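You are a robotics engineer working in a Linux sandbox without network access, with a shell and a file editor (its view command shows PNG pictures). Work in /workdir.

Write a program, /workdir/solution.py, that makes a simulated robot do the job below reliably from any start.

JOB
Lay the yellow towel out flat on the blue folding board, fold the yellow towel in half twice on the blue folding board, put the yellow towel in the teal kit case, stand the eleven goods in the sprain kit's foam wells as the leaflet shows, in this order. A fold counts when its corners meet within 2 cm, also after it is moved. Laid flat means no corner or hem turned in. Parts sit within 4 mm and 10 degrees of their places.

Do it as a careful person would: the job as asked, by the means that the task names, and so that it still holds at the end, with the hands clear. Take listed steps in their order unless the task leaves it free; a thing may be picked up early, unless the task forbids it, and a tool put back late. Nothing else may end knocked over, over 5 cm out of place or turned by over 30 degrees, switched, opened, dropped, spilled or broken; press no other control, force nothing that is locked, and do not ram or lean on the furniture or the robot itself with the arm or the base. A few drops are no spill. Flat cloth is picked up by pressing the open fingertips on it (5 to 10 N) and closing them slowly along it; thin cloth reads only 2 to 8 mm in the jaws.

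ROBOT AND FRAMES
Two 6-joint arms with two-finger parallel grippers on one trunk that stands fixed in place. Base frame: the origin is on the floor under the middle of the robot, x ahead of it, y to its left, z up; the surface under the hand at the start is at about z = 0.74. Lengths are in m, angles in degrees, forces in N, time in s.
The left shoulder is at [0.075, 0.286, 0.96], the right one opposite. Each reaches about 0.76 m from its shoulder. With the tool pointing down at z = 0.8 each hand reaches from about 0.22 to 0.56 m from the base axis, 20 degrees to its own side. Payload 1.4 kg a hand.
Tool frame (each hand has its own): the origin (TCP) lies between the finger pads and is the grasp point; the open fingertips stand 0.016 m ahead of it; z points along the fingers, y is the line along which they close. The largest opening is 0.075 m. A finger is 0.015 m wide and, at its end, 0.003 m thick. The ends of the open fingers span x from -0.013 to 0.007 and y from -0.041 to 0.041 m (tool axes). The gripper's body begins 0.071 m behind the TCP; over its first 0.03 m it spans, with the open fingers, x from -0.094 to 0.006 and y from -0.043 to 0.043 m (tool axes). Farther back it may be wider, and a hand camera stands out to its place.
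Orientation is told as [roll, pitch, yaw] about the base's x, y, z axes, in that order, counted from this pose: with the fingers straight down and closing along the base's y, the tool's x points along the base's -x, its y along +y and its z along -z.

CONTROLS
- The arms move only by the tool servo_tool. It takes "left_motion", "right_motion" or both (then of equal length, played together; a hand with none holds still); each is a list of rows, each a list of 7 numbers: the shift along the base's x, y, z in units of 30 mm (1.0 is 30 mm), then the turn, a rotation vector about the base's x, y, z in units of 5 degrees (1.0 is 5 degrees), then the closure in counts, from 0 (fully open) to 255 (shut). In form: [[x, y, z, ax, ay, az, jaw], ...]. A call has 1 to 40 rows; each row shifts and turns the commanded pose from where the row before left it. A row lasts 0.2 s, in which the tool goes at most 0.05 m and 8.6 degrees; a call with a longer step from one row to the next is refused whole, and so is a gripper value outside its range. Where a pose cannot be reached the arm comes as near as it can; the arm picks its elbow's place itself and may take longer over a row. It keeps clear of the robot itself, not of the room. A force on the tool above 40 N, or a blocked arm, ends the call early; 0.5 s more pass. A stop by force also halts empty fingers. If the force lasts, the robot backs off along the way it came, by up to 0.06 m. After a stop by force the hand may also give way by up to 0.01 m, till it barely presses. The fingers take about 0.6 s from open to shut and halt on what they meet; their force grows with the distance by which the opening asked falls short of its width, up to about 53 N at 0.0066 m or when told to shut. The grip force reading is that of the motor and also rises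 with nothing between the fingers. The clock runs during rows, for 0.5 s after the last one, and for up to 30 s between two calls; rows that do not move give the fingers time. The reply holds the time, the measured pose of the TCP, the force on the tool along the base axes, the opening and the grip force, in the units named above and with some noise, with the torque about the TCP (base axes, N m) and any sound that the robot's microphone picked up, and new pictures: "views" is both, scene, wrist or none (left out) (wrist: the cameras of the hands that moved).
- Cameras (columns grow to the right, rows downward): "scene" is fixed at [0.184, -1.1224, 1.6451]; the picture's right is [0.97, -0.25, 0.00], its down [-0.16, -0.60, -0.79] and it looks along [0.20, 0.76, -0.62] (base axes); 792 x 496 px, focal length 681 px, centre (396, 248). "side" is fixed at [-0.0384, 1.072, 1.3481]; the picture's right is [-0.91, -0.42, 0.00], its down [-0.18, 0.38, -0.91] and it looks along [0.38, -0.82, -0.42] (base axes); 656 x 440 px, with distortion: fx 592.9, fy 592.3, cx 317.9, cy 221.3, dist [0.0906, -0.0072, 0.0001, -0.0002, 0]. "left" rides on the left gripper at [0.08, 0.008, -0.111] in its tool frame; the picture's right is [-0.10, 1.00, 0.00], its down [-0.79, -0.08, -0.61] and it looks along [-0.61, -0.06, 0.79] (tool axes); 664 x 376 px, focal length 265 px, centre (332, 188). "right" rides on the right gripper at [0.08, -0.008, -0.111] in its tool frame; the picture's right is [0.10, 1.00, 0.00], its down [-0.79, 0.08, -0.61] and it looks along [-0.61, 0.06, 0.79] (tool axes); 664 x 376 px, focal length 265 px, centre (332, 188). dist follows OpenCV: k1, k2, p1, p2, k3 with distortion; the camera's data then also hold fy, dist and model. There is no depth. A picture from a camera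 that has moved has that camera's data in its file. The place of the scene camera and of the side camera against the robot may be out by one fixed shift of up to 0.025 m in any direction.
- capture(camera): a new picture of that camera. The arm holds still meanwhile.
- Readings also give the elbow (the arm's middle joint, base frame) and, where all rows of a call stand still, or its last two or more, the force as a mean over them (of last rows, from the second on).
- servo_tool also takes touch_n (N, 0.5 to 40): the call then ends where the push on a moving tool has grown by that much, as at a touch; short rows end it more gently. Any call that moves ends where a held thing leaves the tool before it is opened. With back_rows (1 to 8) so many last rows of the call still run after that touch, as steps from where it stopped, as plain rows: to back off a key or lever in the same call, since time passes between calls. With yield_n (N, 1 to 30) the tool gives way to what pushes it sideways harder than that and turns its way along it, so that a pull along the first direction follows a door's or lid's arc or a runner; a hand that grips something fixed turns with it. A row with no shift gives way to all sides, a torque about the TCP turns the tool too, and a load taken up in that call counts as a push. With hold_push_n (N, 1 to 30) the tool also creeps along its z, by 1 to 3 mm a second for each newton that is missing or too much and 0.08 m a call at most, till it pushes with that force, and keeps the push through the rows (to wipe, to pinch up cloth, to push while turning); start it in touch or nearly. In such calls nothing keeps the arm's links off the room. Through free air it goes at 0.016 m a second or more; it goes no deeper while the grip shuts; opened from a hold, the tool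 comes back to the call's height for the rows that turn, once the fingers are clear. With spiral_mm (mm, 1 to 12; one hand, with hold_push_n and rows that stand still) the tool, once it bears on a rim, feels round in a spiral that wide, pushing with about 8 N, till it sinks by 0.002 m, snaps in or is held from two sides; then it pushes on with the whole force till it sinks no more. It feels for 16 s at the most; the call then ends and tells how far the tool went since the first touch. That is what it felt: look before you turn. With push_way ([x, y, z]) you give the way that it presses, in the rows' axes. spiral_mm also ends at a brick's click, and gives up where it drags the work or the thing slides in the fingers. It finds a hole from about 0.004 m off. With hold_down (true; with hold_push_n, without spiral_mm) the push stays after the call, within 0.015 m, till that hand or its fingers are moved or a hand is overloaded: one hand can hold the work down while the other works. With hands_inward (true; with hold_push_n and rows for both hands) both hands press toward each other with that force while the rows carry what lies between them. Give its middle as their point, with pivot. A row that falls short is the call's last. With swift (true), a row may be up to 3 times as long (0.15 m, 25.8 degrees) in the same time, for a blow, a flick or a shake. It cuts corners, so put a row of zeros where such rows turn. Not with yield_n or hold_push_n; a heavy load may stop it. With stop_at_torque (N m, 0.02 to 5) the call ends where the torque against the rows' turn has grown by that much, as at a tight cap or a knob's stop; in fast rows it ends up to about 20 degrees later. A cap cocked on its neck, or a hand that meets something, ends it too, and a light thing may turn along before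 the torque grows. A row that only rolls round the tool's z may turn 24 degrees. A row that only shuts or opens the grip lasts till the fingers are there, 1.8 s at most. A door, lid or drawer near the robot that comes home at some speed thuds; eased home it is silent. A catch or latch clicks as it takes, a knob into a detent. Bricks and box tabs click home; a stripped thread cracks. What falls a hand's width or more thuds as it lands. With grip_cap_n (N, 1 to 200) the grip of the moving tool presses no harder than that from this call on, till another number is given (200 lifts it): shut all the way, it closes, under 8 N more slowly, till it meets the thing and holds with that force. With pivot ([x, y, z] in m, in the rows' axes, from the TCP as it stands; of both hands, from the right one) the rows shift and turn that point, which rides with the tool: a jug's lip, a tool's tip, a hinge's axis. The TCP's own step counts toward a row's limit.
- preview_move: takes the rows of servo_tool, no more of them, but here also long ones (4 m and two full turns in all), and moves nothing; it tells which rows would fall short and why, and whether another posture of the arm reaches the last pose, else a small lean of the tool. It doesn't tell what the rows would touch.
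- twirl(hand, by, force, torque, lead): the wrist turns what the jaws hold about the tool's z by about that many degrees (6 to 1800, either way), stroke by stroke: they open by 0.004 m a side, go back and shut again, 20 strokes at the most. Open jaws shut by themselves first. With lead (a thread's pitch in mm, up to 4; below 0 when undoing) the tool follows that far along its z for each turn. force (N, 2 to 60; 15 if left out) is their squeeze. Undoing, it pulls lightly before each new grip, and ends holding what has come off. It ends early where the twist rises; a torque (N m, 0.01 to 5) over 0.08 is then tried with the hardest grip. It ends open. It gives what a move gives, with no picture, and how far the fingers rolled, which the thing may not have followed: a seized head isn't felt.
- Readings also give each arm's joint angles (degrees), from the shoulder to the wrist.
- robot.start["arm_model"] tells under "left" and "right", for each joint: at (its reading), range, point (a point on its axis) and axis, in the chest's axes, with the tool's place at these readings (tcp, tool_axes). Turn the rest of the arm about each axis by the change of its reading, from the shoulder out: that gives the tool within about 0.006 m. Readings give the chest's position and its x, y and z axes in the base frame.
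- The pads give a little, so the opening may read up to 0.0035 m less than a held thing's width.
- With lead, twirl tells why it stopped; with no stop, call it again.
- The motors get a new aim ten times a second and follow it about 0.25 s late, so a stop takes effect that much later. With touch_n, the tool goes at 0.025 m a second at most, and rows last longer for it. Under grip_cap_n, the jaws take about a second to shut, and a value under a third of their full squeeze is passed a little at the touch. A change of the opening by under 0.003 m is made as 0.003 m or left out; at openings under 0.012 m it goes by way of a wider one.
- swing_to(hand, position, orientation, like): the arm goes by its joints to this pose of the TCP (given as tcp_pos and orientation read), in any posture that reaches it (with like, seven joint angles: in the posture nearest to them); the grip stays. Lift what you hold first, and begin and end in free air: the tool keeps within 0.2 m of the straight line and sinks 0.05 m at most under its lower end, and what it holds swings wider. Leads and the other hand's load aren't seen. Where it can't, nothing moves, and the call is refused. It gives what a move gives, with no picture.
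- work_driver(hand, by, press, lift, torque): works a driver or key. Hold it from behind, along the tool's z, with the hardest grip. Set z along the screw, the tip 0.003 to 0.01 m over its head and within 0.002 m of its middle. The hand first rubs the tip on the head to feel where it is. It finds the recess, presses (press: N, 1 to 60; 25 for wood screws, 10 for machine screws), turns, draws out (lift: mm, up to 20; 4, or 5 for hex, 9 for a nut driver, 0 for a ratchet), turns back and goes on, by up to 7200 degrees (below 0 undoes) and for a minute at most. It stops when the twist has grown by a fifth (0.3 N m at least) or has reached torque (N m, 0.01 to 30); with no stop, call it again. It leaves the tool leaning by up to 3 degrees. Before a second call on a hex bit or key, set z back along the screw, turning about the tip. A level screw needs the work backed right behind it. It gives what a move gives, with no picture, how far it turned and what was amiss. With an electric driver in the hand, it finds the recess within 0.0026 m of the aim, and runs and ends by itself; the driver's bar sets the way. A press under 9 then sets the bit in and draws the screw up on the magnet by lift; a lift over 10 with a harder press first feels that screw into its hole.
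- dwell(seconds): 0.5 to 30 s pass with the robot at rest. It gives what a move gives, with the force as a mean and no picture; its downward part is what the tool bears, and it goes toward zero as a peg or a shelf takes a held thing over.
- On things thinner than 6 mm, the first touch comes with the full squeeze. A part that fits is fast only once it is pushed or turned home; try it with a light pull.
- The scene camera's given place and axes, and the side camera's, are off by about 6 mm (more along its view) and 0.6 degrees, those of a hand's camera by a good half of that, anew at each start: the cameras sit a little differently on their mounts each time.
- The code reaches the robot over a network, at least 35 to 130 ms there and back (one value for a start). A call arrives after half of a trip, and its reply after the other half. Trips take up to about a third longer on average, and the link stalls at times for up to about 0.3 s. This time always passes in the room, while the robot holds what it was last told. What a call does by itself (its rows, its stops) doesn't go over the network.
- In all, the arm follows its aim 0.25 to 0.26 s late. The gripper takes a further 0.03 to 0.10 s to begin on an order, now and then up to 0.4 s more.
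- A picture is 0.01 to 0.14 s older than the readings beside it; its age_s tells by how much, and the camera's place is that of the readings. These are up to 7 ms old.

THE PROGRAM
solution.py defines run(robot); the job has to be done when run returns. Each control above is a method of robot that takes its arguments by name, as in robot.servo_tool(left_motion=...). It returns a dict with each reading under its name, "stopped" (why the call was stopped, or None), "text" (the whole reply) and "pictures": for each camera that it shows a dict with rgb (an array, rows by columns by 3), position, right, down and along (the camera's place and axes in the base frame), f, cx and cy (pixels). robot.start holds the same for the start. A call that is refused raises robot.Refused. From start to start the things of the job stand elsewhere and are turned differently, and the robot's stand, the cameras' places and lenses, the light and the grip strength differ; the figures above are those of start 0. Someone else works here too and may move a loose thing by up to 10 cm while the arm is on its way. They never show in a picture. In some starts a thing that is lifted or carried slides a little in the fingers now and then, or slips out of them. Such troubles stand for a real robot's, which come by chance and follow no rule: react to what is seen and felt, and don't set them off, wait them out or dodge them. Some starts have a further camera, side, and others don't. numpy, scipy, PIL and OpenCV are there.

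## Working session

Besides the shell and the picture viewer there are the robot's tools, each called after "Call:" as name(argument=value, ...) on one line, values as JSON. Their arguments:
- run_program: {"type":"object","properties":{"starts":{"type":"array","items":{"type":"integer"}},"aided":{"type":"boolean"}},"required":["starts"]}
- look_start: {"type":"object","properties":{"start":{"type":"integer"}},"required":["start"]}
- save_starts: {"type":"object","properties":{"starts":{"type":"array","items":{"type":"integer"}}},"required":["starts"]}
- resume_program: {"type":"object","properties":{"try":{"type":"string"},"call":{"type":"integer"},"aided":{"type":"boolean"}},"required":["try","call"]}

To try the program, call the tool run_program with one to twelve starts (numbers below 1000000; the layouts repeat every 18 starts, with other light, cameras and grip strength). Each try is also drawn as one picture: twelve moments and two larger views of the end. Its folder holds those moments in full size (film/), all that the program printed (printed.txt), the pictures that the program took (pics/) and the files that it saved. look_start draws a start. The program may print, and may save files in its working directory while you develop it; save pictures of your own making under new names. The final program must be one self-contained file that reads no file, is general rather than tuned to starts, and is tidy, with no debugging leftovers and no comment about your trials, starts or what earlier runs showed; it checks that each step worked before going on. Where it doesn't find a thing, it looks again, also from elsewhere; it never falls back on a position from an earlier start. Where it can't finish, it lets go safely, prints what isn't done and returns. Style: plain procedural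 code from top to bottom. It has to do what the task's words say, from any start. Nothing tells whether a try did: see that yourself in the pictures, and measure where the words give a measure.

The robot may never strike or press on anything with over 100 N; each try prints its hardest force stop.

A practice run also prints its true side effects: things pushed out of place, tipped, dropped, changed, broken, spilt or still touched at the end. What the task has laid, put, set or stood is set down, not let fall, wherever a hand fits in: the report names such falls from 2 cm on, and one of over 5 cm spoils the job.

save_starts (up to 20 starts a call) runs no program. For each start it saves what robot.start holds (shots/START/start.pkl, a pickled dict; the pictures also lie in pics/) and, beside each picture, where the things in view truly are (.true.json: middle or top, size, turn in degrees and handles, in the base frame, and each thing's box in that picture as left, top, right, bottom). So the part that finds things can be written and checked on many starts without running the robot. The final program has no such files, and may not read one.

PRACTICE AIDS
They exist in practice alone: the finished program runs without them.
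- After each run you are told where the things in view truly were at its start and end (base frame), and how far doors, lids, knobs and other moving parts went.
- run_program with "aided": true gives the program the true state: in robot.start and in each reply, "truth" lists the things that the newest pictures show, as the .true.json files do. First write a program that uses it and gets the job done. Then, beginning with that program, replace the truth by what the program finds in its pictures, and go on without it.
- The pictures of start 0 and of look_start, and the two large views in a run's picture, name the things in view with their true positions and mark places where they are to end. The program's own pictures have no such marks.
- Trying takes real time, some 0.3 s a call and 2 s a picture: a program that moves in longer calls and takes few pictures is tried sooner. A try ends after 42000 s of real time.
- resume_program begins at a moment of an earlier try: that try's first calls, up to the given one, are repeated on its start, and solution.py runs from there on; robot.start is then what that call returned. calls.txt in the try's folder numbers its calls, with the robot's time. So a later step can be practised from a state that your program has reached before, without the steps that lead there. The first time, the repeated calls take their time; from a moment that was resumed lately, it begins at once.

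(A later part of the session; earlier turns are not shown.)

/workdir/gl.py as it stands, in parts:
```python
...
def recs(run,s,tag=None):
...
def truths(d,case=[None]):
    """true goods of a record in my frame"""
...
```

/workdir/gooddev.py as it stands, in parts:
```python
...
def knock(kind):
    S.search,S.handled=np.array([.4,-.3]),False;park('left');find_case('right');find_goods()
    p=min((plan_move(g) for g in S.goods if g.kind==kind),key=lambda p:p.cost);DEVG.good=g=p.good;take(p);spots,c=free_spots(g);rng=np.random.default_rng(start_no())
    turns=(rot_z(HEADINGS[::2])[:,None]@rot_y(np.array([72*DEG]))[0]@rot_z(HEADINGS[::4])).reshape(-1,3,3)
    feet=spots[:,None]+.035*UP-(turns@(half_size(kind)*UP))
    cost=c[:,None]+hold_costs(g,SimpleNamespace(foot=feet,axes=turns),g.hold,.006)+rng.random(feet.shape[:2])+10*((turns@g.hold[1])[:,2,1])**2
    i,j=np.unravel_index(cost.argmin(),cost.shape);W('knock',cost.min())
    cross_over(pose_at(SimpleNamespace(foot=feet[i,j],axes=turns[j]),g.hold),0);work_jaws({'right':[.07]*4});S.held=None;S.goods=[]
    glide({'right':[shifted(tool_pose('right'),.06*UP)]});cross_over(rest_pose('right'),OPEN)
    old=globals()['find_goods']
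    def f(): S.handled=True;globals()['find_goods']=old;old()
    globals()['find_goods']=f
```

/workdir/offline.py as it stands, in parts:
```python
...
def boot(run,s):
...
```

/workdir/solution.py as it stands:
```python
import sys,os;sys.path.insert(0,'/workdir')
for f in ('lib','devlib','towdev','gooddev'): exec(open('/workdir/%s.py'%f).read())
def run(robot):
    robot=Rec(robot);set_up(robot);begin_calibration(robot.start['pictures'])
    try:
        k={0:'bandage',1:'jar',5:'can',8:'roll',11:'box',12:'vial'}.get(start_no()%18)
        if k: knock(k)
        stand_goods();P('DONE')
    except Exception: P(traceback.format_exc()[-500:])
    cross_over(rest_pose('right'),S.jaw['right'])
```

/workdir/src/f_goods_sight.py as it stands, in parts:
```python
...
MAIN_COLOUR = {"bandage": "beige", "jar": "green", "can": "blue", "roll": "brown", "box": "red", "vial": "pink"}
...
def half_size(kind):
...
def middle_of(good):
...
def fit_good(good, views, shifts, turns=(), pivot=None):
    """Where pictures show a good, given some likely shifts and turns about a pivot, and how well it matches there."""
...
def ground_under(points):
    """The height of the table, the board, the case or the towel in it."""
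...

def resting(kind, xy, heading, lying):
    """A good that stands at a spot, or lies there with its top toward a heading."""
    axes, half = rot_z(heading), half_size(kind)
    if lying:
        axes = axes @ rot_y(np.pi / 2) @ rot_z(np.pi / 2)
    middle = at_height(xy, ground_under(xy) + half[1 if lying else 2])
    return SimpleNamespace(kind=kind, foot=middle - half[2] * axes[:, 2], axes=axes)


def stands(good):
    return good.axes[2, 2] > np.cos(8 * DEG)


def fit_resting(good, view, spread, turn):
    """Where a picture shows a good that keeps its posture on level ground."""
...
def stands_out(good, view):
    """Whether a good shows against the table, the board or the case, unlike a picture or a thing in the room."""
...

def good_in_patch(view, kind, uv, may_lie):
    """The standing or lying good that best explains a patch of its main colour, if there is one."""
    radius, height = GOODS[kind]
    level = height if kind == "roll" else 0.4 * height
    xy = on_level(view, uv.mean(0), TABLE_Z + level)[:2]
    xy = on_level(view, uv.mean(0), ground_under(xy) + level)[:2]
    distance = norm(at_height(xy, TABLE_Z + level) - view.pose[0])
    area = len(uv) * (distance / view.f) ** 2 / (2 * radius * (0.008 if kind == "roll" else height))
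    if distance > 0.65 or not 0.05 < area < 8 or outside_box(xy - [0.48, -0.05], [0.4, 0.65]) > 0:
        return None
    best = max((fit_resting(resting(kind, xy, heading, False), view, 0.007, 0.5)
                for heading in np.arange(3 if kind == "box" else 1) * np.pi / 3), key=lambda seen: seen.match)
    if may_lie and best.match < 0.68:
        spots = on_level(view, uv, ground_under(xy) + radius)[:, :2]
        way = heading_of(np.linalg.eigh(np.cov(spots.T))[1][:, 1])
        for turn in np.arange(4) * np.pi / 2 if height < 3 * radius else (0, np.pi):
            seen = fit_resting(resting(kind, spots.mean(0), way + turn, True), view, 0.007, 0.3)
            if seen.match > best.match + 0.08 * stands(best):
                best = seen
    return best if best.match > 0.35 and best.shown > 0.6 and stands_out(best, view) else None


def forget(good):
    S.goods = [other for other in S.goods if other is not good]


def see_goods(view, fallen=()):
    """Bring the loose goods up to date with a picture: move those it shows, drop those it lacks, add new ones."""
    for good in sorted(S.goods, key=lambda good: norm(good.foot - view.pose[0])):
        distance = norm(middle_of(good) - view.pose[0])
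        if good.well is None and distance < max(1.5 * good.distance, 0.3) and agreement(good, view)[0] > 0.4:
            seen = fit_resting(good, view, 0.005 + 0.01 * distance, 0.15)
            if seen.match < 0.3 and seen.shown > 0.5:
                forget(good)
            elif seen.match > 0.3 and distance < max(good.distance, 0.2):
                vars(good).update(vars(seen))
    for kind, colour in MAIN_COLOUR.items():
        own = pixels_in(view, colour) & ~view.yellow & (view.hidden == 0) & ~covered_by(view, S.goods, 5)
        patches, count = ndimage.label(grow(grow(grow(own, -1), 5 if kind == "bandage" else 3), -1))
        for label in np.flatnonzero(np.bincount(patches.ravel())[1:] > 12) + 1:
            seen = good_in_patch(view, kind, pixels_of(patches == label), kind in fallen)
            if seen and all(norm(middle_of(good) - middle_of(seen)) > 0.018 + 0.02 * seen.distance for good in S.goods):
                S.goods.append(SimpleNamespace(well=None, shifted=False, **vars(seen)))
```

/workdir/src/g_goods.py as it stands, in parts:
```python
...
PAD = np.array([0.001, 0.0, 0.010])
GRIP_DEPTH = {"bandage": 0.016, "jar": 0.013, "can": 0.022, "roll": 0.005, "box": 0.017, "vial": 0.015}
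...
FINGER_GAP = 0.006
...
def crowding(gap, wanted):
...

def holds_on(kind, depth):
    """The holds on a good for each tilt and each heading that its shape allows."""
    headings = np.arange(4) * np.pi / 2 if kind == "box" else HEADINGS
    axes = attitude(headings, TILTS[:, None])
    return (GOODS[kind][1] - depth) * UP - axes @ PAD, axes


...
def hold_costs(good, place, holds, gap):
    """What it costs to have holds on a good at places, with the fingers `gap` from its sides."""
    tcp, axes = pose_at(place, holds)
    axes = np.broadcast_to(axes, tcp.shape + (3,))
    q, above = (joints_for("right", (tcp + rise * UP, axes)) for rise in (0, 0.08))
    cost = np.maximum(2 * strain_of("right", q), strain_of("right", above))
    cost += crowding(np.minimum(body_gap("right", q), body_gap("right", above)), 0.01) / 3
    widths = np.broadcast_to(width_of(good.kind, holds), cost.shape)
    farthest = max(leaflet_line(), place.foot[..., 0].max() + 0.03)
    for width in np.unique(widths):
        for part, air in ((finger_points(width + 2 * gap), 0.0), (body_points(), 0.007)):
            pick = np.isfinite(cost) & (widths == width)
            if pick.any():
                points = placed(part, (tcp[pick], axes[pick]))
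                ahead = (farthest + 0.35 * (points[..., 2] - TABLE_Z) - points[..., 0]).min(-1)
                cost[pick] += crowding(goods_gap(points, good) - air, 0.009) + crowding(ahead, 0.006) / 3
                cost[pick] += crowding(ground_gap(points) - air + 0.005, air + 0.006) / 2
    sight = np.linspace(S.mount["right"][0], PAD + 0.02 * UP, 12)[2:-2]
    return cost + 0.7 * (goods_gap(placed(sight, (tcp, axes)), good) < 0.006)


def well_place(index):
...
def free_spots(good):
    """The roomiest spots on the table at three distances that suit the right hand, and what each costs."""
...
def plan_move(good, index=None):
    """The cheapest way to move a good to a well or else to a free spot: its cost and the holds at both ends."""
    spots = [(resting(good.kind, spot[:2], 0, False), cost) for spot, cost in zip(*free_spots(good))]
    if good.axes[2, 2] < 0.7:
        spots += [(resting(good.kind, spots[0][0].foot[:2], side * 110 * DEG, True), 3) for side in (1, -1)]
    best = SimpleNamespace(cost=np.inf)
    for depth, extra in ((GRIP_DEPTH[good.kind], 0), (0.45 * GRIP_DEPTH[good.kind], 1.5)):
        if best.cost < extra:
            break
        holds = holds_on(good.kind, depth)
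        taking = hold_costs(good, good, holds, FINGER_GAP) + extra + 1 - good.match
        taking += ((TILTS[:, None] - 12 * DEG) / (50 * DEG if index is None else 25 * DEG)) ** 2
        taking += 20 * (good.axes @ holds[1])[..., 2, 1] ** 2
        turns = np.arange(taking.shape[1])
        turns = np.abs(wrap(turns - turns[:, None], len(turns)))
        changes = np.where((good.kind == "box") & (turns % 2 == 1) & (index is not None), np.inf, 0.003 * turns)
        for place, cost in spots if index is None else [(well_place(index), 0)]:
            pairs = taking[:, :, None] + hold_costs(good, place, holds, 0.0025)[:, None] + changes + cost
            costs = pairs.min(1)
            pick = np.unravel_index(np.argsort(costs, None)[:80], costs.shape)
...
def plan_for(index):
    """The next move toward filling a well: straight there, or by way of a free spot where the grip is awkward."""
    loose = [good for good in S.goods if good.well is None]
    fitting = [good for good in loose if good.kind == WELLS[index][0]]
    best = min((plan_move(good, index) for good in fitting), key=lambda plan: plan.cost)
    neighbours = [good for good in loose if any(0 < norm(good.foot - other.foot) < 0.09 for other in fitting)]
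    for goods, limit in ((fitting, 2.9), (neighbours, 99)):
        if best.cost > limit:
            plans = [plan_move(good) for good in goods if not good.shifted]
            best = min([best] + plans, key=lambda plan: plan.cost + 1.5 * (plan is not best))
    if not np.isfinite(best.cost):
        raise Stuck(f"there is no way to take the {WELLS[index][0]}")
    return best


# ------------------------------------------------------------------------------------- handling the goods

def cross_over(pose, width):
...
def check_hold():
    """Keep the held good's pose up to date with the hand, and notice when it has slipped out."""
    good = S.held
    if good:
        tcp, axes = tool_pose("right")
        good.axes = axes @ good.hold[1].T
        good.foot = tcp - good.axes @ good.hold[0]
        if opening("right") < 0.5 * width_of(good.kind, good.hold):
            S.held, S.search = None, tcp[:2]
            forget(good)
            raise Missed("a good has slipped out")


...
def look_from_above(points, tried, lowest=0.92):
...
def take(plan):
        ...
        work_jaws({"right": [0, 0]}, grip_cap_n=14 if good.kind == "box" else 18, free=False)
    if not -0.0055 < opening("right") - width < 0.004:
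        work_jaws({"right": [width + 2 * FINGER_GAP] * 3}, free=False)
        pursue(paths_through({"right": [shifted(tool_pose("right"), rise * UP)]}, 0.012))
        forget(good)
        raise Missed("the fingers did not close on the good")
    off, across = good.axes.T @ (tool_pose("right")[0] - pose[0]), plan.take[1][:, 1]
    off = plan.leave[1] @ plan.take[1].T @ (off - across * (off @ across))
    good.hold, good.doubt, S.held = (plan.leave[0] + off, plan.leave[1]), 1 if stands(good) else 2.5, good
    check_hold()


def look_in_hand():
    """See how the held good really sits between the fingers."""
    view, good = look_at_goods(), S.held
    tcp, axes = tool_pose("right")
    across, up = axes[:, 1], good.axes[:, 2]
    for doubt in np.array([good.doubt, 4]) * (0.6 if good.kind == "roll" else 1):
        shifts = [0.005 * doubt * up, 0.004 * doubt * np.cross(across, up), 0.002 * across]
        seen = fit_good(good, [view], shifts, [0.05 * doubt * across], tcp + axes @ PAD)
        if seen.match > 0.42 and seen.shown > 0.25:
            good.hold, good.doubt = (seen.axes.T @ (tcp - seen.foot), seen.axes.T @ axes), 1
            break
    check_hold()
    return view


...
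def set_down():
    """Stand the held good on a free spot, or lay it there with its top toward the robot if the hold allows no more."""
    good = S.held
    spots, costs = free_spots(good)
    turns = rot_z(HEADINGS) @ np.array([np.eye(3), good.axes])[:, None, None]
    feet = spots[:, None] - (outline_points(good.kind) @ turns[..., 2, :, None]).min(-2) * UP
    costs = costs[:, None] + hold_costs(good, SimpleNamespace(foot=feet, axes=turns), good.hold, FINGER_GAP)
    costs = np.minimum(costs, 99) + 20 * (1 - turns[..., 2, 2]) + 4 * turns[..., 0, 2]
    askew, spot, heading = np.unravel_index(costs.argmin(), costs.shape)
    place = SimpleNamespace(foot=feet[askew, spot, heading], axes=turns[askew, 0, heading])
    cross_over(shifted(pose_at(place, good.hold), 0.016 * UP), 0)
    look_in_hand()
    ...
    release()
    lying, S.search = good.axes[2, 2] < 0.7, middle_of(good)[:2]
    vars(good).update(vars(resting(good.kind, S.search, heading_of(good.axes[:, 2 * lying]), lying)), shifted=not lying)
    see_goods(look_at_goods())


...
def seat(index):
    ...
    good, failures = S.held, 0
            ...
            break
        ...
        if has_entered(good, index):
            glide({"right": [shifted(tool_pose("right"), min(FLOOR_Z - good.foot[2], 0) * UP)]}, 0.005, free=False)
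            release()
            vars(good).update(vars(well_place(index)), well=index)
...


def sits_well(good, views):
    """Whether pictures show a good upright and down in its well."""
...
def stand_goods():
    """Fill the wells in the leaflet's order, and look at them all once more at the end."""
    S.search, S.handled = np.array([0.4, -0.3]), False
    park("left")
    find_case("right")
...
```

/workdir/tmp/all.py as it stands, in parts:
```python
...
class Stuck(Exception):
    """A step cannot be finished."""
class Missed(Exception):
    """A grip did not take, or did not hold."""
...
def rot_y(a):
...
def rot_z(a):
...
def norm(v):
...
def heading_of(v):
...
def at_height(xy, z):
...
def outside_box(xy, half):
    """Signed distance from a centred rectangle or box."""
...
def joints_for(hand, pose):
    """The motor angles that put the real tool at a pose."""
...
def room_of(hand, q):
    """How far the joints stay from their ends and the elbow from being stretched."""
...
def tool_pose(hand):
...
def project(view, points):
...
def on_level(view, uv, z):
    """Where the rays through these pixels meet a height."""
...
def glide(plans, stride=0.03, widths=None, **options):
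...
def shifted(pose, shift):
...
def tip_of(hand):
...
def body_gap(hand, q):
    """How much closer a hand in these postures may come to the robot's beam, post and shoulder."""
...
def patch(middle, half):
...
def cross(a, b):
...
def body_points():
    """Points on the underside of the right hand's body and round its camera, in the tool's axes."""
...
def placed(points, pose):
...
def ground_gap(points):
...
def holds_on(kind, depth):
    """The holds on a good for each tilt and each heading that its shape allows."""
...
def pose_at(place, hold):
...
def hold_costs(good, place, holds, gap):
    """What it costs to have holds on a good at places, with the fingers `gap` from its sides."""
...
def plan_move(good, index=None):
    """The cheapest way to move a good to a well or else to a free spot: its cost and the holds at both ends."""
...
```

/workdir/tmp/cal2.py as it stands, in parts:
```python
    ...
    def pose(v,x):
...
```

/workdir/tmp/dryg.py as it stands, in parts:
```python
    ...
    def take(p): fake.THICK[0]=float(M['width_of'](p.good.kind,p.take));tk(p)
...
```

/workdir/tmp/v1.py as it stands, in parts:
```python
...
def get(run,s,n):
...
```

```bash
cd /workdir && cat > tmp/v5.py <<'E'
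exec(open('/workdir/tmp/v1.py').read())
boot('023',31);n=max(r.n for r in recs('023',31));d=get('023',31,n);S.held=None
g=[g for g in S.goods if g.kind=='box'][0];print(g.foot,heading_of(g.axes[:,0])/DEG,S.x[PART['right']][:6]/DEG,S.x[PART['right']][SHIFT],S.x[BOARD],S.x[CASE])
for depth in (.017,.0077):
  holds=holds_on('box',depth);tcp,axes=pose_at(g,holds);axes=np.broadcast_to(axes,tcp.shape+(3,))
  q,ab=(joints_for('right',(tcp+r*UP,axes)) for r in (0,.08));c=hold_costs(g,g,holds,FINGER_GAP)
  for j in range(4):
    i=room_of('right',q)[:,j].argmax()
    if room_of('right',q)[i,j]>-.1:
      for i in range(40,len(TILTS),2): print(depth,j,round(TILTS[i]/DEG),(q[i,j]/DEG).round(),'bend',round((q[i,j,2]-STRAIGHT)/DEG,1),round((ab[i,j,2]-STRAIGHT)/DEG,1),round(room_of('right',q[i,j])/DEG,1),round(c[i,j],2),'gg %.3f'%ground_gap(placed(body_points(),(tcp[i,j],axes[i,j]))))
print(S.limits['right']/DEG,STRAIGHT/DEG)
E
python tmp/v5.py
```

```text
[ 0.78  -0.397  0.74 ] 72.02298674147502 [ 0.117  0.226 -0.465 -3.462 -1.677 -0.086] [-0.018  0.002  0.001] [ 0.455  0.248 -0.003] [ 0.443 -0.1    0.054]
0.017 0 40 [-14.  85. -76.  81.  42. -84.] bend 0.5 0.5 -3.8 inf gg 0.063
0.017 0 45 [-15.  86. -76.  80.  47. -86.] bend 0.5 0.5 -3.8 inf gg 0.050
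0.017 0 50 [-16.  87. -76.  80.  52. -87.] bend 0.5 0.5 -3.8 inf gg 0.038
0.017 0 55 [-17.  87. -76.  80.  57. -88.] bend 0.5 0.5 -3.8 inf gg 0.026
0.017 0 60 [-18.  88. -76.  81.  62. -90.] bend 0.5 0.5 -3.8 inf gg 0.013
0.017 0 65 [-19.  89. -76.  82.  67. -91.] bend 0.5 0.5 -3.8 inf gg 0.001
0.017 0 70 [-19.  90. -76.  83.  72. -94.] bend 0.5 0.5 -3.8 inf gg -0.010
0.017 0 75 [-20.  91. -76.  86.  77. -98.] bend 0.5 0.5 -3.8 inf gg -0.022
0.017 0 80 [ -21.   93.  -76.   91.   81. -105.] bend 0.5 0.5 -3.8 inf gg -0.033
0.017 0 85 [ -21.   94.  -76.  107.   86. -121.] bend 0.5 0.5 -18.9 inf gg -0.043
0.017 0 90 [ -22.  100.  -76.  161.   88. -180.] bend 0.5 0.5 -72.5 inf gg -0.053
0.017 0 95 [ -22.  106.  -76. -152.   85.  126.] bend 0.5 0.5 -63.7 inf gg -0.064
0.017 0 100 [ -22.  108.  -76. -139.   81.  111.] bend 0.5 0.5 -50.5 inf gg -0.075
0.017 2 40 [ -2.  86. -76.  97. -36. 111.] bend 0.5 0.5 -9.0 inf gg 0.063
0.017 2 45 [ -1.  86. -76. 100. -41. 114.] bend 0.5 0.5 -11.6 inf gg 0.050
0.017 2 50 [ -0.  87. -76. 103. -45. 117.] bend 0.5 0.5 -14.8 inf gg 0.038
0.017 2 55 [  1.  88. -76. 107. -49. 121.] bend 0.5 0.5 -18.5 inf gg 0.026
0.017 2 60 [  2.  89. -76. 111. -53. 126.] bend 0.5 0.5 -23.0 inf gg 0.013
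0.017 2 65 [  2.  90. -76. 116. -56. 132.] bend 0.5 0.5 -28.4 inf gg 0.001
0.017 2 70 [  3.  92. -76. 123. -60. 139.] bend 0.5 0.5 -35.0 inf gg -0.010
0.017 2 75 [  4.  93. -76. 131. -62. 147.] bend 0.5 0.5 -42.9 inf gg -0.022
0.017 2 80 [  4.  95. -76. 140. -64. 157.] bend 0.5 0.5 -52.1 inf gg -0.033
0.017 2 85 [  4.  97. -76. 150. -65. 168.] bend 0.5 0.5 -62.5 inf gg -0.043
0.017 2 90 [  5.  99. -76. 161. -65. 180.] bend 0.5 0.5 -73.3 inf gg -0.053
0.017 2 95 [   5.  101.  -76. -188.  -65. -168.] bend 0.5 0.5 -100.3 inf gg -0.064
0.017 2 100 [   5.  103.  -76. -179.  -63. -158.] bend 0.5 0.5 -90.8 inf gg -0.075
0.017 3 40 [ -7.  86. -76.  43.  -6.   9.] bend 0.5 0.5 -3.8 inf gg 0.063
0.017 3 45 [ -6.  87. -76.  37.  -7.   8.] bend 0.5 0.5 -3.8 inf gg 0.050
0.017 3 50 [ -6.  88. -76.  31.  -7.   8.] bend 0.5 0.5 -3.8 inf gg 0.038
0.017 3 55 [ -6.  90. -76.  24.  -8.   7.] bend 0.5 0.5 -3.8 inf gg 0.026
0.017 3 60 [ -6.  92. -76.  18.  -9.   6.] bend 0.5 0.5 -3.8 inf gg 0.013
0.017 3 65 [ -5.  94. -76.  11. -10.   5.] bend 0.5 0.5 -3.8 inf gg 0.001
0.017 3 70 [ -5.  88. -59.  -5. -10.   5.] bend 17.5 20.7 2.4 inf gg -0.010
0.017 3 75 [ -5.  86. -50. -18. -11.   4.] bend 26.5 31.5 5.6 inf gg -0.022
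0.017 3 80 [ -5.  86. -45. -27. -11.   2.] bend 30.9 37.7 7.2 inf gg -0.033
0.017 3 85 [ -5.  88. -44. -36. -12.   1.] bend 32.6 41.4 7.8 inf gg -0.043
0.017 3 90 [ -5.  91. -44. -43. -12.   0.] bend 31.8 43.0 7.5 inf gg -0.053
0.017 3 95 [ -5.  95. -48. -49. -12.  -1.] bend 28.4 42.8 6.3 inf gg -0.064
0.017 3 100 [ -5. 101. -55. -53. -12.  -2.] bend 21.3 40.7 3.7 inf gg -0.075
0.0077 0 40 [-14.  85. -76.  81.  42. -84.] bend 0.5 0.5 -3.8 inf gg 0.072
0.0077 0 45 [-15.  85. -76.  81.  47. -86.] bend 0.5 0.5 -3.8 inf gg 0.060
0.0077 0 50 [-16.  86. -76.  81.  52. -87.] bend 0.5 0.5 -3.8 inf gg 0.047
0.0077 0 55 [-17.  87. -76.  81.  57. -88.] bend 0.5 0.5 -3.8 inf gg 0.035
0.0077 0 60 [-18.  88. -76.  82.  62. -90.] bend 0.5 0.5 -3.8 inf gg 0.023
0.0077 0 65 [-19.  89. -76.  82.  67. -91.] bend 0.5 0.5 -3.8 inf gg 0.011
0.0077 0 70 [-19.  90. -76.  84.  72. -94.] bend 0.5 0.5 -3.8 inf gg -0.001
0.0077 0 75 [-20.  91. -76.  86.  77. -98.] bend 0.5 0.5 -3.8 inf gg -0.013
0.0077 0 80 [ -21.   92.  -76.   92.   81. -105.] bend 0.5 0.5 -4.2 inf gg -0.024
0.0077 0 85 [ -21.   94.  -76.  108.   86. -121.] bend 0.5 0.5 -19.6 inf gg -0.034
0.0077 0 90 [ -22.   99.  -76.  161.   88. -180.] bend 0.5 0.5 -73.2 inf gg -0.044
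0.0077 0 95 [ -22.  105.  -76. -151.   85.  126.] bend 0.5 0.5 -63.1 inf gg -0.055
0.0077 0 100 [ -22.  107.  -76. -138.   81.  111.] bend 0.5 0.5 -49.9 inf gg -0.066
0.0077 2 40 [ -2.  85. -76.  98. -36. 111.] bend 0.5 0.5 -9.7 inf gg 0.072
0.0077 2 45 [ -1.  86. -76. 100. -41. 114.] bend 0.5 0.5 -12.3 inf gg 0.060
0.0077 2 50 [ -0.  87. -76. 103. -45. 117.] bend 0.5 0.5 -15.5 inf gg 0.047
0.0077 2 55 [  1.  87. -76. 107. -49. 121.] bend 0.5 0.5 -19.2 inf gg 0.035
0.0077 2 60 [  2.  89. -76. 112. -53. 126.] bend 0.5 0.5 -23.7 inf gg 0.023
0.0077 2 65 [  2.  90. -76. 117. -56. 132.] bend 0.5 0.5 -29.1 inf gg 0.011
0.0077 2 70 [  3.  91. -76. 124. -60. 139.] bend 0.5 0.5 -35.7 inf gg -0.001
0.0077 2 75 [  4.  93. -76. 132. -62. 147.] bend 0.5 0.5 -43.5 inf gg -0.013
0.0077 2 80 [  4.  94. -76. 141. -64. 157.] bend 0.5 0.5 -52.8 inf gg -0.024
0.0077 2 85 [  4.  96. -76. 151. -65. 168.] bend 0.5 0.5 -63.1 inf gg -0.034
0.0077 2 90 [  5.  98. -76. 162. -65. 180.] bend 0.5 0.5 -73.9 inf gg -0.044
0.0077 2 95 [   5.  100.  -76. -188.  -65. -168.] bend 0.5 0.5 -99.7 inf gg -0.055
0.0077 2 100 [   5.  102.  -76. -178.  -63. -158.] bend 0.5 0.5 -90.2 inf gg -0.066
0.0077 3 40 [ -7.  85. -76.  44.  -6.   9.] bend 0.5 0.5 -3.8 inf gg 0.072
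0.0077 3 45 [ -6.  86. -76.  38.  -7.   8.] bend 0.5 0.5 -3.8 inf gg 0.060
0.0077 3 50 [ -6.  88. -76.  32.  -7.   8.] bend 0.5 0.5 -3.8 inf gg 0.047
0.0077 3 55 [ -6.  89. -76.  25.  -8.   7.] bend 0.5 0.5 -3.8 inf gg 0.035
0.0077 3 60 [ -6.  91. -76.  19.  -9.   6.] bend 0.5 0.5 -3.8 inf gg 0.023
0.0077 3 65 [ -5.  93. -76.  12. -10.   5.] bend 0.5 0.5 -3.8 inf gg 0.011
0.0077 3 70 [ -5.  86. -57.  -5. -10.   5.] bend 18.9 20.0 2.8 inf gg -0.001
0.0077 3 75 [ -5.  84. -48. -17. -11.   4.] bend 27.8 31.3 6.0 inf gg -0.013
0.0077 3 80 [ -5.  84. -44. -27. -11.   2.] bend 32.3 37.9 7.7 inf gg -0.024
0.0077 3 85 [ -5.  86. -42. -36. -12.   1.] bend 34.2 41.8 8.3 inf gg -0.034
0.0077 3 90 [ -5.  89. -42. -43. -12.   0.] bend 33.8 43.6 8.2 inf gg -0.044
0.0077 3 95 [ -5.  93. -45. -49. -12.  -1.] bend 30.9 43.7 7.2 inf gg -0.055
0.0077 3 100 [ -5.  98. -51. -54. -12.  -2.] bend 25.0 41.9 5.0 inf gg -0.066
[[-148.  -88.  -88.  -88.  -88. -118.]
 [ 173.  118.   85.   88.   88.  118.]] -76.23921488820876
```

```bash
cd /workdir && python - <<'E'
p='src/f_goods_sight.py';s=open(p).read()
old=s[s.index('def resting('):s.index('def stands(good)')]
new='''def resting(kind, xy, heading, lying):
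    """A good that stands at a spot (0), or lies there on its broad (1) or narrow (2) side, its top toward a heading."""
    axes, half = rot_z(heading) @ rot_y((lying > 0) * np.pi / 2) @ rot_z((lying == 1) * np.pi / 2), half_size(kind)
    middle = at_height(xy, ground_under(xy) + half[2 - lying])
    return SimpleNamespace(kind=kind, foot=middle - half[2] * axes[:, 2], axes=axes)


'''
s=s.replace(old,new);open(p,'w').write(s)
E
cat > tmp/v6.py <<'E'
exec(open('/workdir/tmp/v1.py').read())
import time
def alts(g,v):
    others=S.goods;S.goods=[o for o in others if o is not g];uv=project(v,middle_of(g));res=[]
    for ly in range(3 if g.kind=='box' else 2):
        xy=on_level(v,uv,ground_under(middle_of(g))+half_size(g.kind)[2-ly])[:2]
        hs=np.arange(3)*np.pi/3 if g.kind=='box' else np.arange(6)*np.pi/3 if ly else [0]
        res.append(max(fit_resting(resting(g.kind,xy,h,ly),v,.007,.5).match for h in hs))
    S.goods=others;return np.array(res)
for s in map(int,sys.argv[1:]):
    boot('023',s)
    for r in recs('023',s):
        T=truths(r)
        if r.tag not in('take','set_down'): continue
        d=get('023',s,r.n);L=[g for g in d.goods if g.well is None]
        if not L: continue
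        g=min(L,key=lambda g:norm((middle_of(g)-d.tool[0])[:2]));T=[t for t in T if t.kind==g.kind and norm(t.centre-middle_of(g))<.04]
        t0=time.time();m=fit_resting(g,d.view,.007,.15)
        if m.match<.7 or (T and T[0].tilt>5): print(s,r.n,r.tag[:4],g.kind,'bel',int(not stands(g)),'true',[t.tilt for t in T],'m %.2f sh %.2f'%(m.match,m.shown),alts(g,d.view).round(2),'%.1f'%(time.time()-t0))
E
(python tmp/v6.py 19 24 18 30 26 28 > tmp/o1.txt 2>&1 & python tmp/v6.py 29 23 21 27 33 31 > tmp/o2.txt 2>&1; wait); cat tmp/o1.txt tmp/o2.txt
```

```text
19 15 take jar bel 0 true [89] m 0.40 sh 1.00 [0.4  0.72] 2.0
19 17 take jar bel 0 true [89] m 0.42 sh 1.00 [0.42 0.72] 1.3
19 22 take jar bel 1 true [89] m 0.89 sh 1.00 [0.66 0.89] 1.2
24 39 take box bel 0 true [57] m 0.65 sh 1.00 [0.39 0.3  0.55] 2.1
24 47 set_ box bel 0 true [] m 0.00 sh 0.00 [0. 0. 0.] 1.3
24 48 take box bel 0 true [] m 0.66 sh 0.50 [0.2 0.4 0.8] 2.2
24 49 take box bel 0 true [90] m 0.65 sh 1.00 [0.65 0.42 0.87] 1.7
24 50 take box bel 0 true [90] m 0.20 sh 0.85 [0.2  0.62 0.59] 1.6
24 52 take box bel 0 true [90] m 0.40 sh 1.00 [0.47 0.74 0.8 ] 1.6
24 53 take box bel 0 true [90] m 0.38 sh 1.00 [0.43 0.78 0.79] 1.3
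24 55 take box bel 0 true [90] m 0.48 sh 1.00 [0.48 0.74 0.8 ] 2.3
24 57 take box bel 0 true [90] m 0.45 sh 1.00 [0.47 0.74 0.79] 1.7
24 59 take box bel 0 true [90] m 0.42 sh 0.99 [0.42 0.72 0.78] 1.3
24 60 take box bel 0 true [90] m 0.40 sh 0.93 [0.41 0.74 0.76] 1.4
24 61 take box bel 0 true [90] m 0.71 sh 0.99 [0.72 0.4  0.84] 1.8
24 62 take box bel 0 true [90] m 0.78 sh 1.00 [0.8  0.43 0.89] 1.3
24 64 set_ box bel 0 true [90] m 0.82 sh 1.00 [0.82 0.35 0.9 ] 1.1
24 65 take box bel 0 true [90] m 0.71 sh 1.00 [0.72 0.27 0.91] 1.3
24 94 take box bel 0 true [111] m 0.87 sh 1.00 [0.65 0.22 0.88] 1.2
24 101 take box bel 0 true [114] m 0.85 sh 1.00 [0.61 0.25 0.85] 1.2
18 52 take vial bel 1 true [90] m 0.68 sh 1.00 [0.36 0.69] 0.4
18 54 set_ vial bel 1 true [90] m 0.78 sh 1.00 [0.35 0.78] 0.4
18 55 take vial bel 1 true [90] m 0.77 sh 1.00 [0.31 0.77] 0.4
30 27 take roll bel 0 true [] m -0.66 sh 1.00 [-0.66  0.13] 0.8
30 53 take vial bel 1 true [90] m 0.80 sh 1.00 [0.01 0.8 ] 0.4
28 37 take roll bel 0 true [0] m 0.65 sh 1.00 [0.65 0.49] 0.9
29 62 set_ vial bel 0 true [90] m 0.41 sh 0.82 [0.4  0.82] 0.5
29 67 take vial bel 0 true [90] m 0.47 sh 1.00 [0.46 0.82] 0.4
29 69 take vial bel 1 true [90] m 0.83 sh 1.00 [0.11 0.83] 0.4
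23 29 take can bel 1 true [90] m 0.79 sh 1.00 [-0.    0.79] 1.9
33 15 take can bel 0 true [0] m 0.68 sh 0.64 [0.68 0.65] 3.6
33 48 take vial bel 0 true [0] m 0.53 sh 1.00 [ 0.53 -0.3 ] 1.0
33 50 set_ vial bel 0 true [0] m 0.49 sh 1.00 [ 0.49 -0.46] 0.9
```

```bash
cd /workdir && python - <<'E'
p='src/f_goods_sight.py';s=open(p).read()
old=s[s.index('def good_in_patch('):s.index('def forget(good)')]
new='''def best_posture(kind, view, uv, postures):
    """The good that best explains a picture round a pixel, of those that rest in one of these ways."""
    seen = []
    for lying in postures:
        level = half_size(kind)[2 - lying] * (2 if kind == "roll" and not lying else 1)
        xy = on_level(view, uv, ground_under(on_level(view, uv, TABLE_Z + level)) + level)[:2]
        headings = np.arange(3 if kind == "box" else 6 if lying else 1) * np.pi / 3
        seen += [fit_resting(resting(kind, xy, heading, lying), view, 0.007, 0.5) for heading in headings]
    return max(seen, key=lambda good: good.match)


def doubt_posture(good, seen, view):
    """Where a good matches a picture poorly, the other way of resting that matches it clearly better, if any."""
    if seen.match < (0.86 if good.kind == "box" else 0.68):
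        goods, now = S.goods, posture_of(good)
        forget(good)
        other = best_posture(good.kind, view, project(view, middle_of(seen)),
                             [lying for lying in range(3 if good.kind == "box" else 2) if lying != now])
        S.goods = goods
        return other if other.match > max(seen.match + 0.06, 0.45) and other.shown > 0.6 else None


def good_in_patch(view, kind, uv, may_lie):
    """The standing or lying good that best explains a patch of its main colour, if there is one."""
    radius, height = GOODS[kind]
    spot = on_level(view, uv.mean(0), TABLE_Z + height / 2)
    area = len(uv) * (norm(spot - view.pose[0]) / view.f) ** 2 / (2 * radius * (0.008 if kind == "roll" else height))
    if norm(spot - view.pose[0]) > 0.65 or not 0.05 < area < 8 or outside_box(spot[:2] - [0.48, -0.05], [0.4, 0.65]) > 0:
        return None
    seen = best_posture(kind, view, uv.mean(0), [0])
    seen = may_lie and doubt_posture(seen, seen, view) or seen
    return seen if seen.match > 0.35 and seen.shown > 0.6 and stands_out(seen, view) else None


'''
s=s.replace(old,new)
s=s.replace('''def stands(good):''','''def posture_of(good):
    lying = 2 - np.abs(good.axes[2]).argmax()
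    return lying if good.kind == "box" else min(lying, 1)


def stands(good):''')
old=s[s.index('            if seen.match < 0.3 and seen.shown > 0.5:'):s.index('    for kind, colour in MAIN_COLOUR.items():')]
new='''            other = doubt_posture(good, seen, view) if norm((good.foot - tip_of("right"))[:2]) < 0.04 else None
            if other or seen.match < 0.3 and seen.shown > 0.5:
                forget(good)
                S.goods += [SimpleNamespace(well=None, shifted=False, **vars(other))] if other else []
            elif seen.match > 0.3 and distance < max(good.distance, 0.2):
                vars(good).update(vars(seen))
'''
s=s.replace(old,new);open(p,'w').write(s)

p='src/g_goods.py';s=open(p).read()
s=s.replace('''def holds_on(kind, depth):
    """The holds on a good for each tilt and each heading that its shape allows."""''','''def holds_on(kind, depth, short):
    """The holds on a good, some way below its top and short of its middle, for each tilt and each heading."""''')
s=s.replace('''    return (GOODS[kind][1] - depth) * UP - axes @ PAD, axes''','''    return (GOODS[kind][1] - depth) * UP - axes @ PAD - short * at_height(axes[..., 2], 0.0), axes''')
s=s.replace('''    cost += crowding(np.minimum(body_gap("right", q), body_gap("right", above)), 0.01) / 3''','''    cost += crowding(np.minimum(body_gap("right", q), body_gap("right", above)), 0.016) * 0.7''')
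s=s.replace('''    for depth, extra in ((GRIP_DEPTH[good.kind], 0), (0.45 * GRIP_DEPTH[good.kind], 1.5)):
        if best.cost < extra:
            break
        holds = holds_on(good.kind, depth)
        taking = hold_costs(good, good, holds, FINGER_GAP) + extra + 1 - good.match
''','''    for depth, short, extra in ((1, 0, 0), (0.45, 0, 1.5), (0.3, 0.009 if good.kind == "box" else 0.004, 4)):
        if best.cost < extra:
            break
        holds = holds_on(good.kind, max(depth * GRIP_DEPTH[good.kind], 0.002), short)
        taking = hold_costs(good, good, holds, FINGER_GAP) + extra + 1 - good.match
        for tcp, axes in S.missed:
            alike = np.trace(axes.T @ good.axes @ holds[1], axis1=-2, axis2=-1) > 1 + 2 * np.cos(20 * DEG)
            taking += 0.8 * alike * (norm(pose_at(good, holds)[0] - tcp) < 0.03)
''')
s=s.replace('''    if not np.isfinite(best.cost):
        raise Stuck(f"there is no way to take the {WELLS[index][0]}")
    return best
''','''    if not np.isfinite(best.cost):
        see_goods(look_from_above(at_height(patch(fitting[0].foot, 0.04), TABLE_Z + 0.03), S.looked_from, 0.88))
        if len(S.looked_from) > 4:
            raise Stuck(f"there is no way to take the {WELLS[index][0]}")
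        raise Missed("a good seems out of reach")
    return best
''')
s=s.replace('''        forget(good)
        raise Missed("the fingers did not close on the good")''','''        S.missed.append(pose)
        forget(good)
        raise Missed("the fingers did not close on the good")''')
s=s.replace('''(plan.leave[0] + off, plan.leave[1]), 1 if stands(good) else 2.5, good''','''(plan.leave[0] + off, plan.leave[1]), 2.5 if stands(good) else 6, good''')
s=s.replace('''    for doubt in np.array([good.doubt, 4]) * (0.6 if good.kind == "roll" else 1):
        shifts = [0.005 * doubt * up, 0.004 * doubt * np.cross(across, up), 0.002 * across]
        seen = fit_good(good, [view], shifts, [0.05 * doubt * across], tcp + axes @ PAD)''','''    for doubt, turn in np.array([(good.doubt, 0.14), (11, 0.3)]) * (0.6 if good.kind == "roll" else 1):
        shifts = [0.0015 * doubt * up, 0.0011 * doubt * np.cross(across, up), 0.002 * across]
        seen = fit_good(good, [view], shifts, [turn * across], tcp + axes @ PAD)''')
s=s.replace('''    lying, S.search = good.axes[2, 2] < 0.7, middle_of(good)[:2]
    vars(good).update(vars(resting(good.kind, S.search, heading_of(good.axes[:, 2 * lying]), lying)), shifted=not lying)''','''    lying, S.search = posture_of(good), middle_of(good)[:2]
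    place = resting(good.kind, S.search, heading_of(good.axes[:, 2 if lying else 0]), lying)
    vars(good).update(vars(place), shifted=not lying)''')
s=s.replace('''    spots = [(resting(good.kind, spot[:2], 0, False), cost) for spot, cost in zip(*free_spots(good))]
    if good.axes[2, 2] < 0.7:
        spots += [(resting(good.kind, spots[0][0].foot[:2], side * 110 * DEG, True), 3) for side in (1, -1)]''','''    spots = [(resting(good.kind, spot[:2], 0, 0), cost) for spot, cost in zip(*free_spots(good))]
    if posture_of(good):
        spots += [(resting(good.kind, spots[0][0].foot[:2], side * 110 * DEG, posture_of(good)), 3) for side in (1, -1)]''')
s=s.replace('''            glide({"right": [shifted(tool_pose("right"), min(FLOOR_Z - good.foot[2], 0) * UP)]}, 0.005, free=False)
''','''            home = shifted(tool_pose("right"), min(FLOOR_Z - good.foot[2], 0) * UP)
            glide({"right": [home if stands(good) else pose_at(well_place(index), good.hold)]}, 0.005, free=False)
''')
s=s.replace('''    S.search, S.handled = np.array([0.4, -0.3]), False
''','''    S.search, S.handled, S.missed, S.looked_from = np.array([0.4, -0.3]), False, [], []
''')
open(p,'w').write(s)
E
sed -i 's/S.search,S.handled=np.array(\[.4,-.3\]),False;/S.search,S.handled,S.missed,S.looked_from=np.array([.4,-.3]),False,[],[];/' gooddev.py
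cat > tmp/v7.py <<'E'
exec(open('/workdir/tmp/v1.py').read())
for s in map(int,sys.argv[1:]):
    boot('023',s);row=[]
    for r in recs('023',s):
        T=truths(r)
        if r.tag not in('stand_goods','look_from_above','take'): continue
        d=get('023',s,r.n);g=[g for g in d.goods if g.kind=='box']
        if not g: continue
        g=g[0]
        if norm(g.foot-d.tool[0])>(.09 if r.tag!='look_from_above' else .3) or (g.well is None and r.tag!='take'): continue
        t=[t.tilt for t in T if t.kind=='box']
        if g.well is None:
            m=fit_resting(g,d.view,.007,.15);o=doubt_posture(g,SimpleNamespace(**{**vars(m),'match':.3}),d.view);row.append('T%d:%s %.2f/%.2f'%(r.n,t,m.match,o.match if o else 0))
        else:
            m=fit_good(g,[d.view],np.eye(3)*.002,np.eye(3)[:2]*.1,g.foot+.01*UP);row.append('%s%d:%s %.2f(%.2f,%d)'%(r.tag[0],r.n,t,m.match,m.shown,sits_well(g,[d.view])))
    print(s,*row)
E
(python tmp/v7.py 19 24 18 30 26 28 > tmp/o1.txt 2>&1 & python tmp/v7.py 29 23 21 27 33 > tmp/o2.txt 2>&1; wait); cat tmp/o1.txt tmp/o2.txt
```

```text
19 s48:[0] 0.90(1.00,1) l67:[0] 0.86(1.00,1)
24 T32:[0] 0.91/0.92 s35:[57] 0.92(1.00,0) l36:[57] 0.83(1.00,0) l37:[57] 0.86(1.00,0) l38:[57] 0.85(1.00,0) T39:[57] 0.65/0.56 T48:[90] 0.66/0.00 T49:[90] 0.65/0.87 T50:[90] 0.20/0.62 T52:[90] 0.40/0.79 T53:[90] 0.38/0.79 T55:[90] 0.48/0.80 T57:[90] 0.45/0.79 T59:[90] 0.42/0.78 T60:[90] 0.40/0.76 T61:[90] 0.71/0.84 T62:[90] 0.78/0.89 T65:[90] 0.71/0.91 s70:[111] 0.84(1.00,0) l71:[111] 0.79(1.00,0) s75:[111] 0.77(1.00,0) l90:[111] 0.72(1.00,0) l91:[111] 0.74(1.00,0) l92:[111] 0.77(1.00,0) l93:[111] 0.77(1.00,0) T94:[111] 0.87/0.88 s97:[114] 0.80(1.00,0) l98:[114] 0.86(1.00,0) l99:[114] 0.87(1.00,0) l100:[114] 0.85(1.00,0) T101:[114] 0.85/0.85 s104:[110] 0.86(1.00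,1) l105:[110] 0.73(1.00,1)
18 T36:[0] 0.90/0.92 s39:[0] 0.90(1.00,1) l62:[0] 0.84(1.00,1) l63:[0] 0.86(1.00,1)
30 T37:[0] 0.91/0.92 s40:[0] 0.90(1.00,1) l60:[0] 0.87(1.00,1)
26 T43:[0] 0.89/0.92 s46:[0] 0.90(1.00,1) s50:[0] 0.76(0.52,1) s58:[0] 0.86(0.86,1) l63:[0] 0.85(1.00,1) l64:[0] 0.86(1.00,1)
28 T47:[0] 0.90/0.92 s54:[0] 0.90(1.00,1) l73:[0] 0.83(1.00,1)
29 T4:[0] 0.78/0.70 T38:[0] 0.90/0.93 s41:[0] 0.90(1.00,1) l76:[0] 0.84(1.00,1) l77:[0] 0.76(0.46,1) l78:[0] 0.85(1.00,1) l79:[0] 0.86(1.00,1) l80:[0] 0.82(1.00,1) l81:[0] 0.80(0.45,1) l89:[0] 0.84(1.00,1) l90:[0] 0.87(1.00,1)
23 T41:[0] 0.89/0.93 s46:[0] 0.90(1.00,1) l63:[0] 0.83(1.00,1)
21 s46:[0] 0.90(1.00,1) l63:[0] 0.82(0.97,1)
27 T27:[0] 0.90/0.92 s30:[0] 0.91(1.00,1) s34:[0] 0.65(0.47,1) s42:[0] 0.75(0.99,1) l51:[0] 0.88(1.00,1)
33 s35:[0] 0.90(1.00,1) l55:[0] 0.86(1.00,1) l56:[0] 0.83(1.00,1)
```

```bash
cd /workdir && sed -i 's/max(seen.match + 0.06, 0.45)/max(seen.match + 0.09, 0.45)/' src/f_goods_sight.py && cat > tmp/v8.py <<'E'
exec(open('/workdir/tmp/v1.py').read())
boot('023',31);n=max(r.n for r in recs('023',31));d=get('023',31,n);S.held=None;S.missed=[]
g=[g for g in S.goods if g.kind=='box'][0]
for dx in (-.009,-.004,0,.004):
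    f=g.foot.copy();g.foot=f+[dx,0,0];p=plan_move(g);print(dx,p.cost,np.isfinite(p.cost) and (np.arccos(-p.take[1][2,2])/DEG,p.take[0]));g.foot=f
# detection check on survey frames
for s in (19,24,29,18,23,30):
    boot('023',s)
    for n in {19:(4,16),24:(51,54,56),29:(68,),18:(6,),23:(7,),30:(6,)}[s]:
        d=get('023',s,n);S.q['right']=joints_for('right',d.tool);b=list(S.goods);t0=time.time();see_goods(d.view,list(GOODS));T=truths(d)
        print(s,n,'%.1fs'%(time.time()-t0),[(g.kind,int(posture_of(g)),round(g.match,2),[t.tilt for t in T if norm(t.centre-middle_of(g))<.02]) for g in S.goods if not any(g is x for x in b) and (posture_of(g) or any(t.tilt for t in T if norm(t.centre-middle_of(g))<.02))],len(S.goods))
E
python tmp/v8.py; rm -rf tmp/runs/000_start0; python tmp/dryg.py 0 2>&1 | tail -4 | cut -c1-300
```

```text
-0.009 6.108586588352633 (np.float64(67.5), array([0.   , 0.009, 0.052]))
-0.004 6.5973538222469985 (np.float64(67.5), array([0.   , 0.009, 0.052]))
0 7.860655368453803 (np.float64(67.5), array([0.   , 0.017, 0.055]))
0.004 8.346704959667829 (np.float64(67.5), array([0.   , 0.017, 0.055]))
19 4 6.4s [('jar', 0, np.float64(0.57), [89])] 10
19 16 1.1s [('jar', 0, np.float64(0.6), [89])] 11
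24 51 1.2s [('box', 0, np.float64(0.67), [90])] 11
24 54 0.8s [('box', 2, np.float64(0.67), [90])] 11
24 56 0.8s [('box', 2, np.float64(0.68), [90])] 11
29 68 1.6s [('vial', 1, np.float64(0.73), [90])] 11
18 6 3.2s [('vial', 1, np.float64(0.67), [90])] 9
23 7 5.7s [('can', 1, np.float64(0.75), [90])] 9
30 6 1.5s [('vial', 1, np.float64(0.67), [90])] 8
8via t-12 c0.2 g44 #162 see ? w16 |11 ? |11 ? in =>  ok  ? t310 r0 
9via t-14 c0.2 g48 #180 see ? w16 |11 ? |11 ? in =>  ok  ? t331 r0 
10via t-22 c0.6 g52 #195 see ? w16 |11 ? |11 ? in =>  ok  ? t353 r0 => can ok +2 ? t361 r0 => jar ok +1 ? t365 r0 DONE
 20.819117784500122
```

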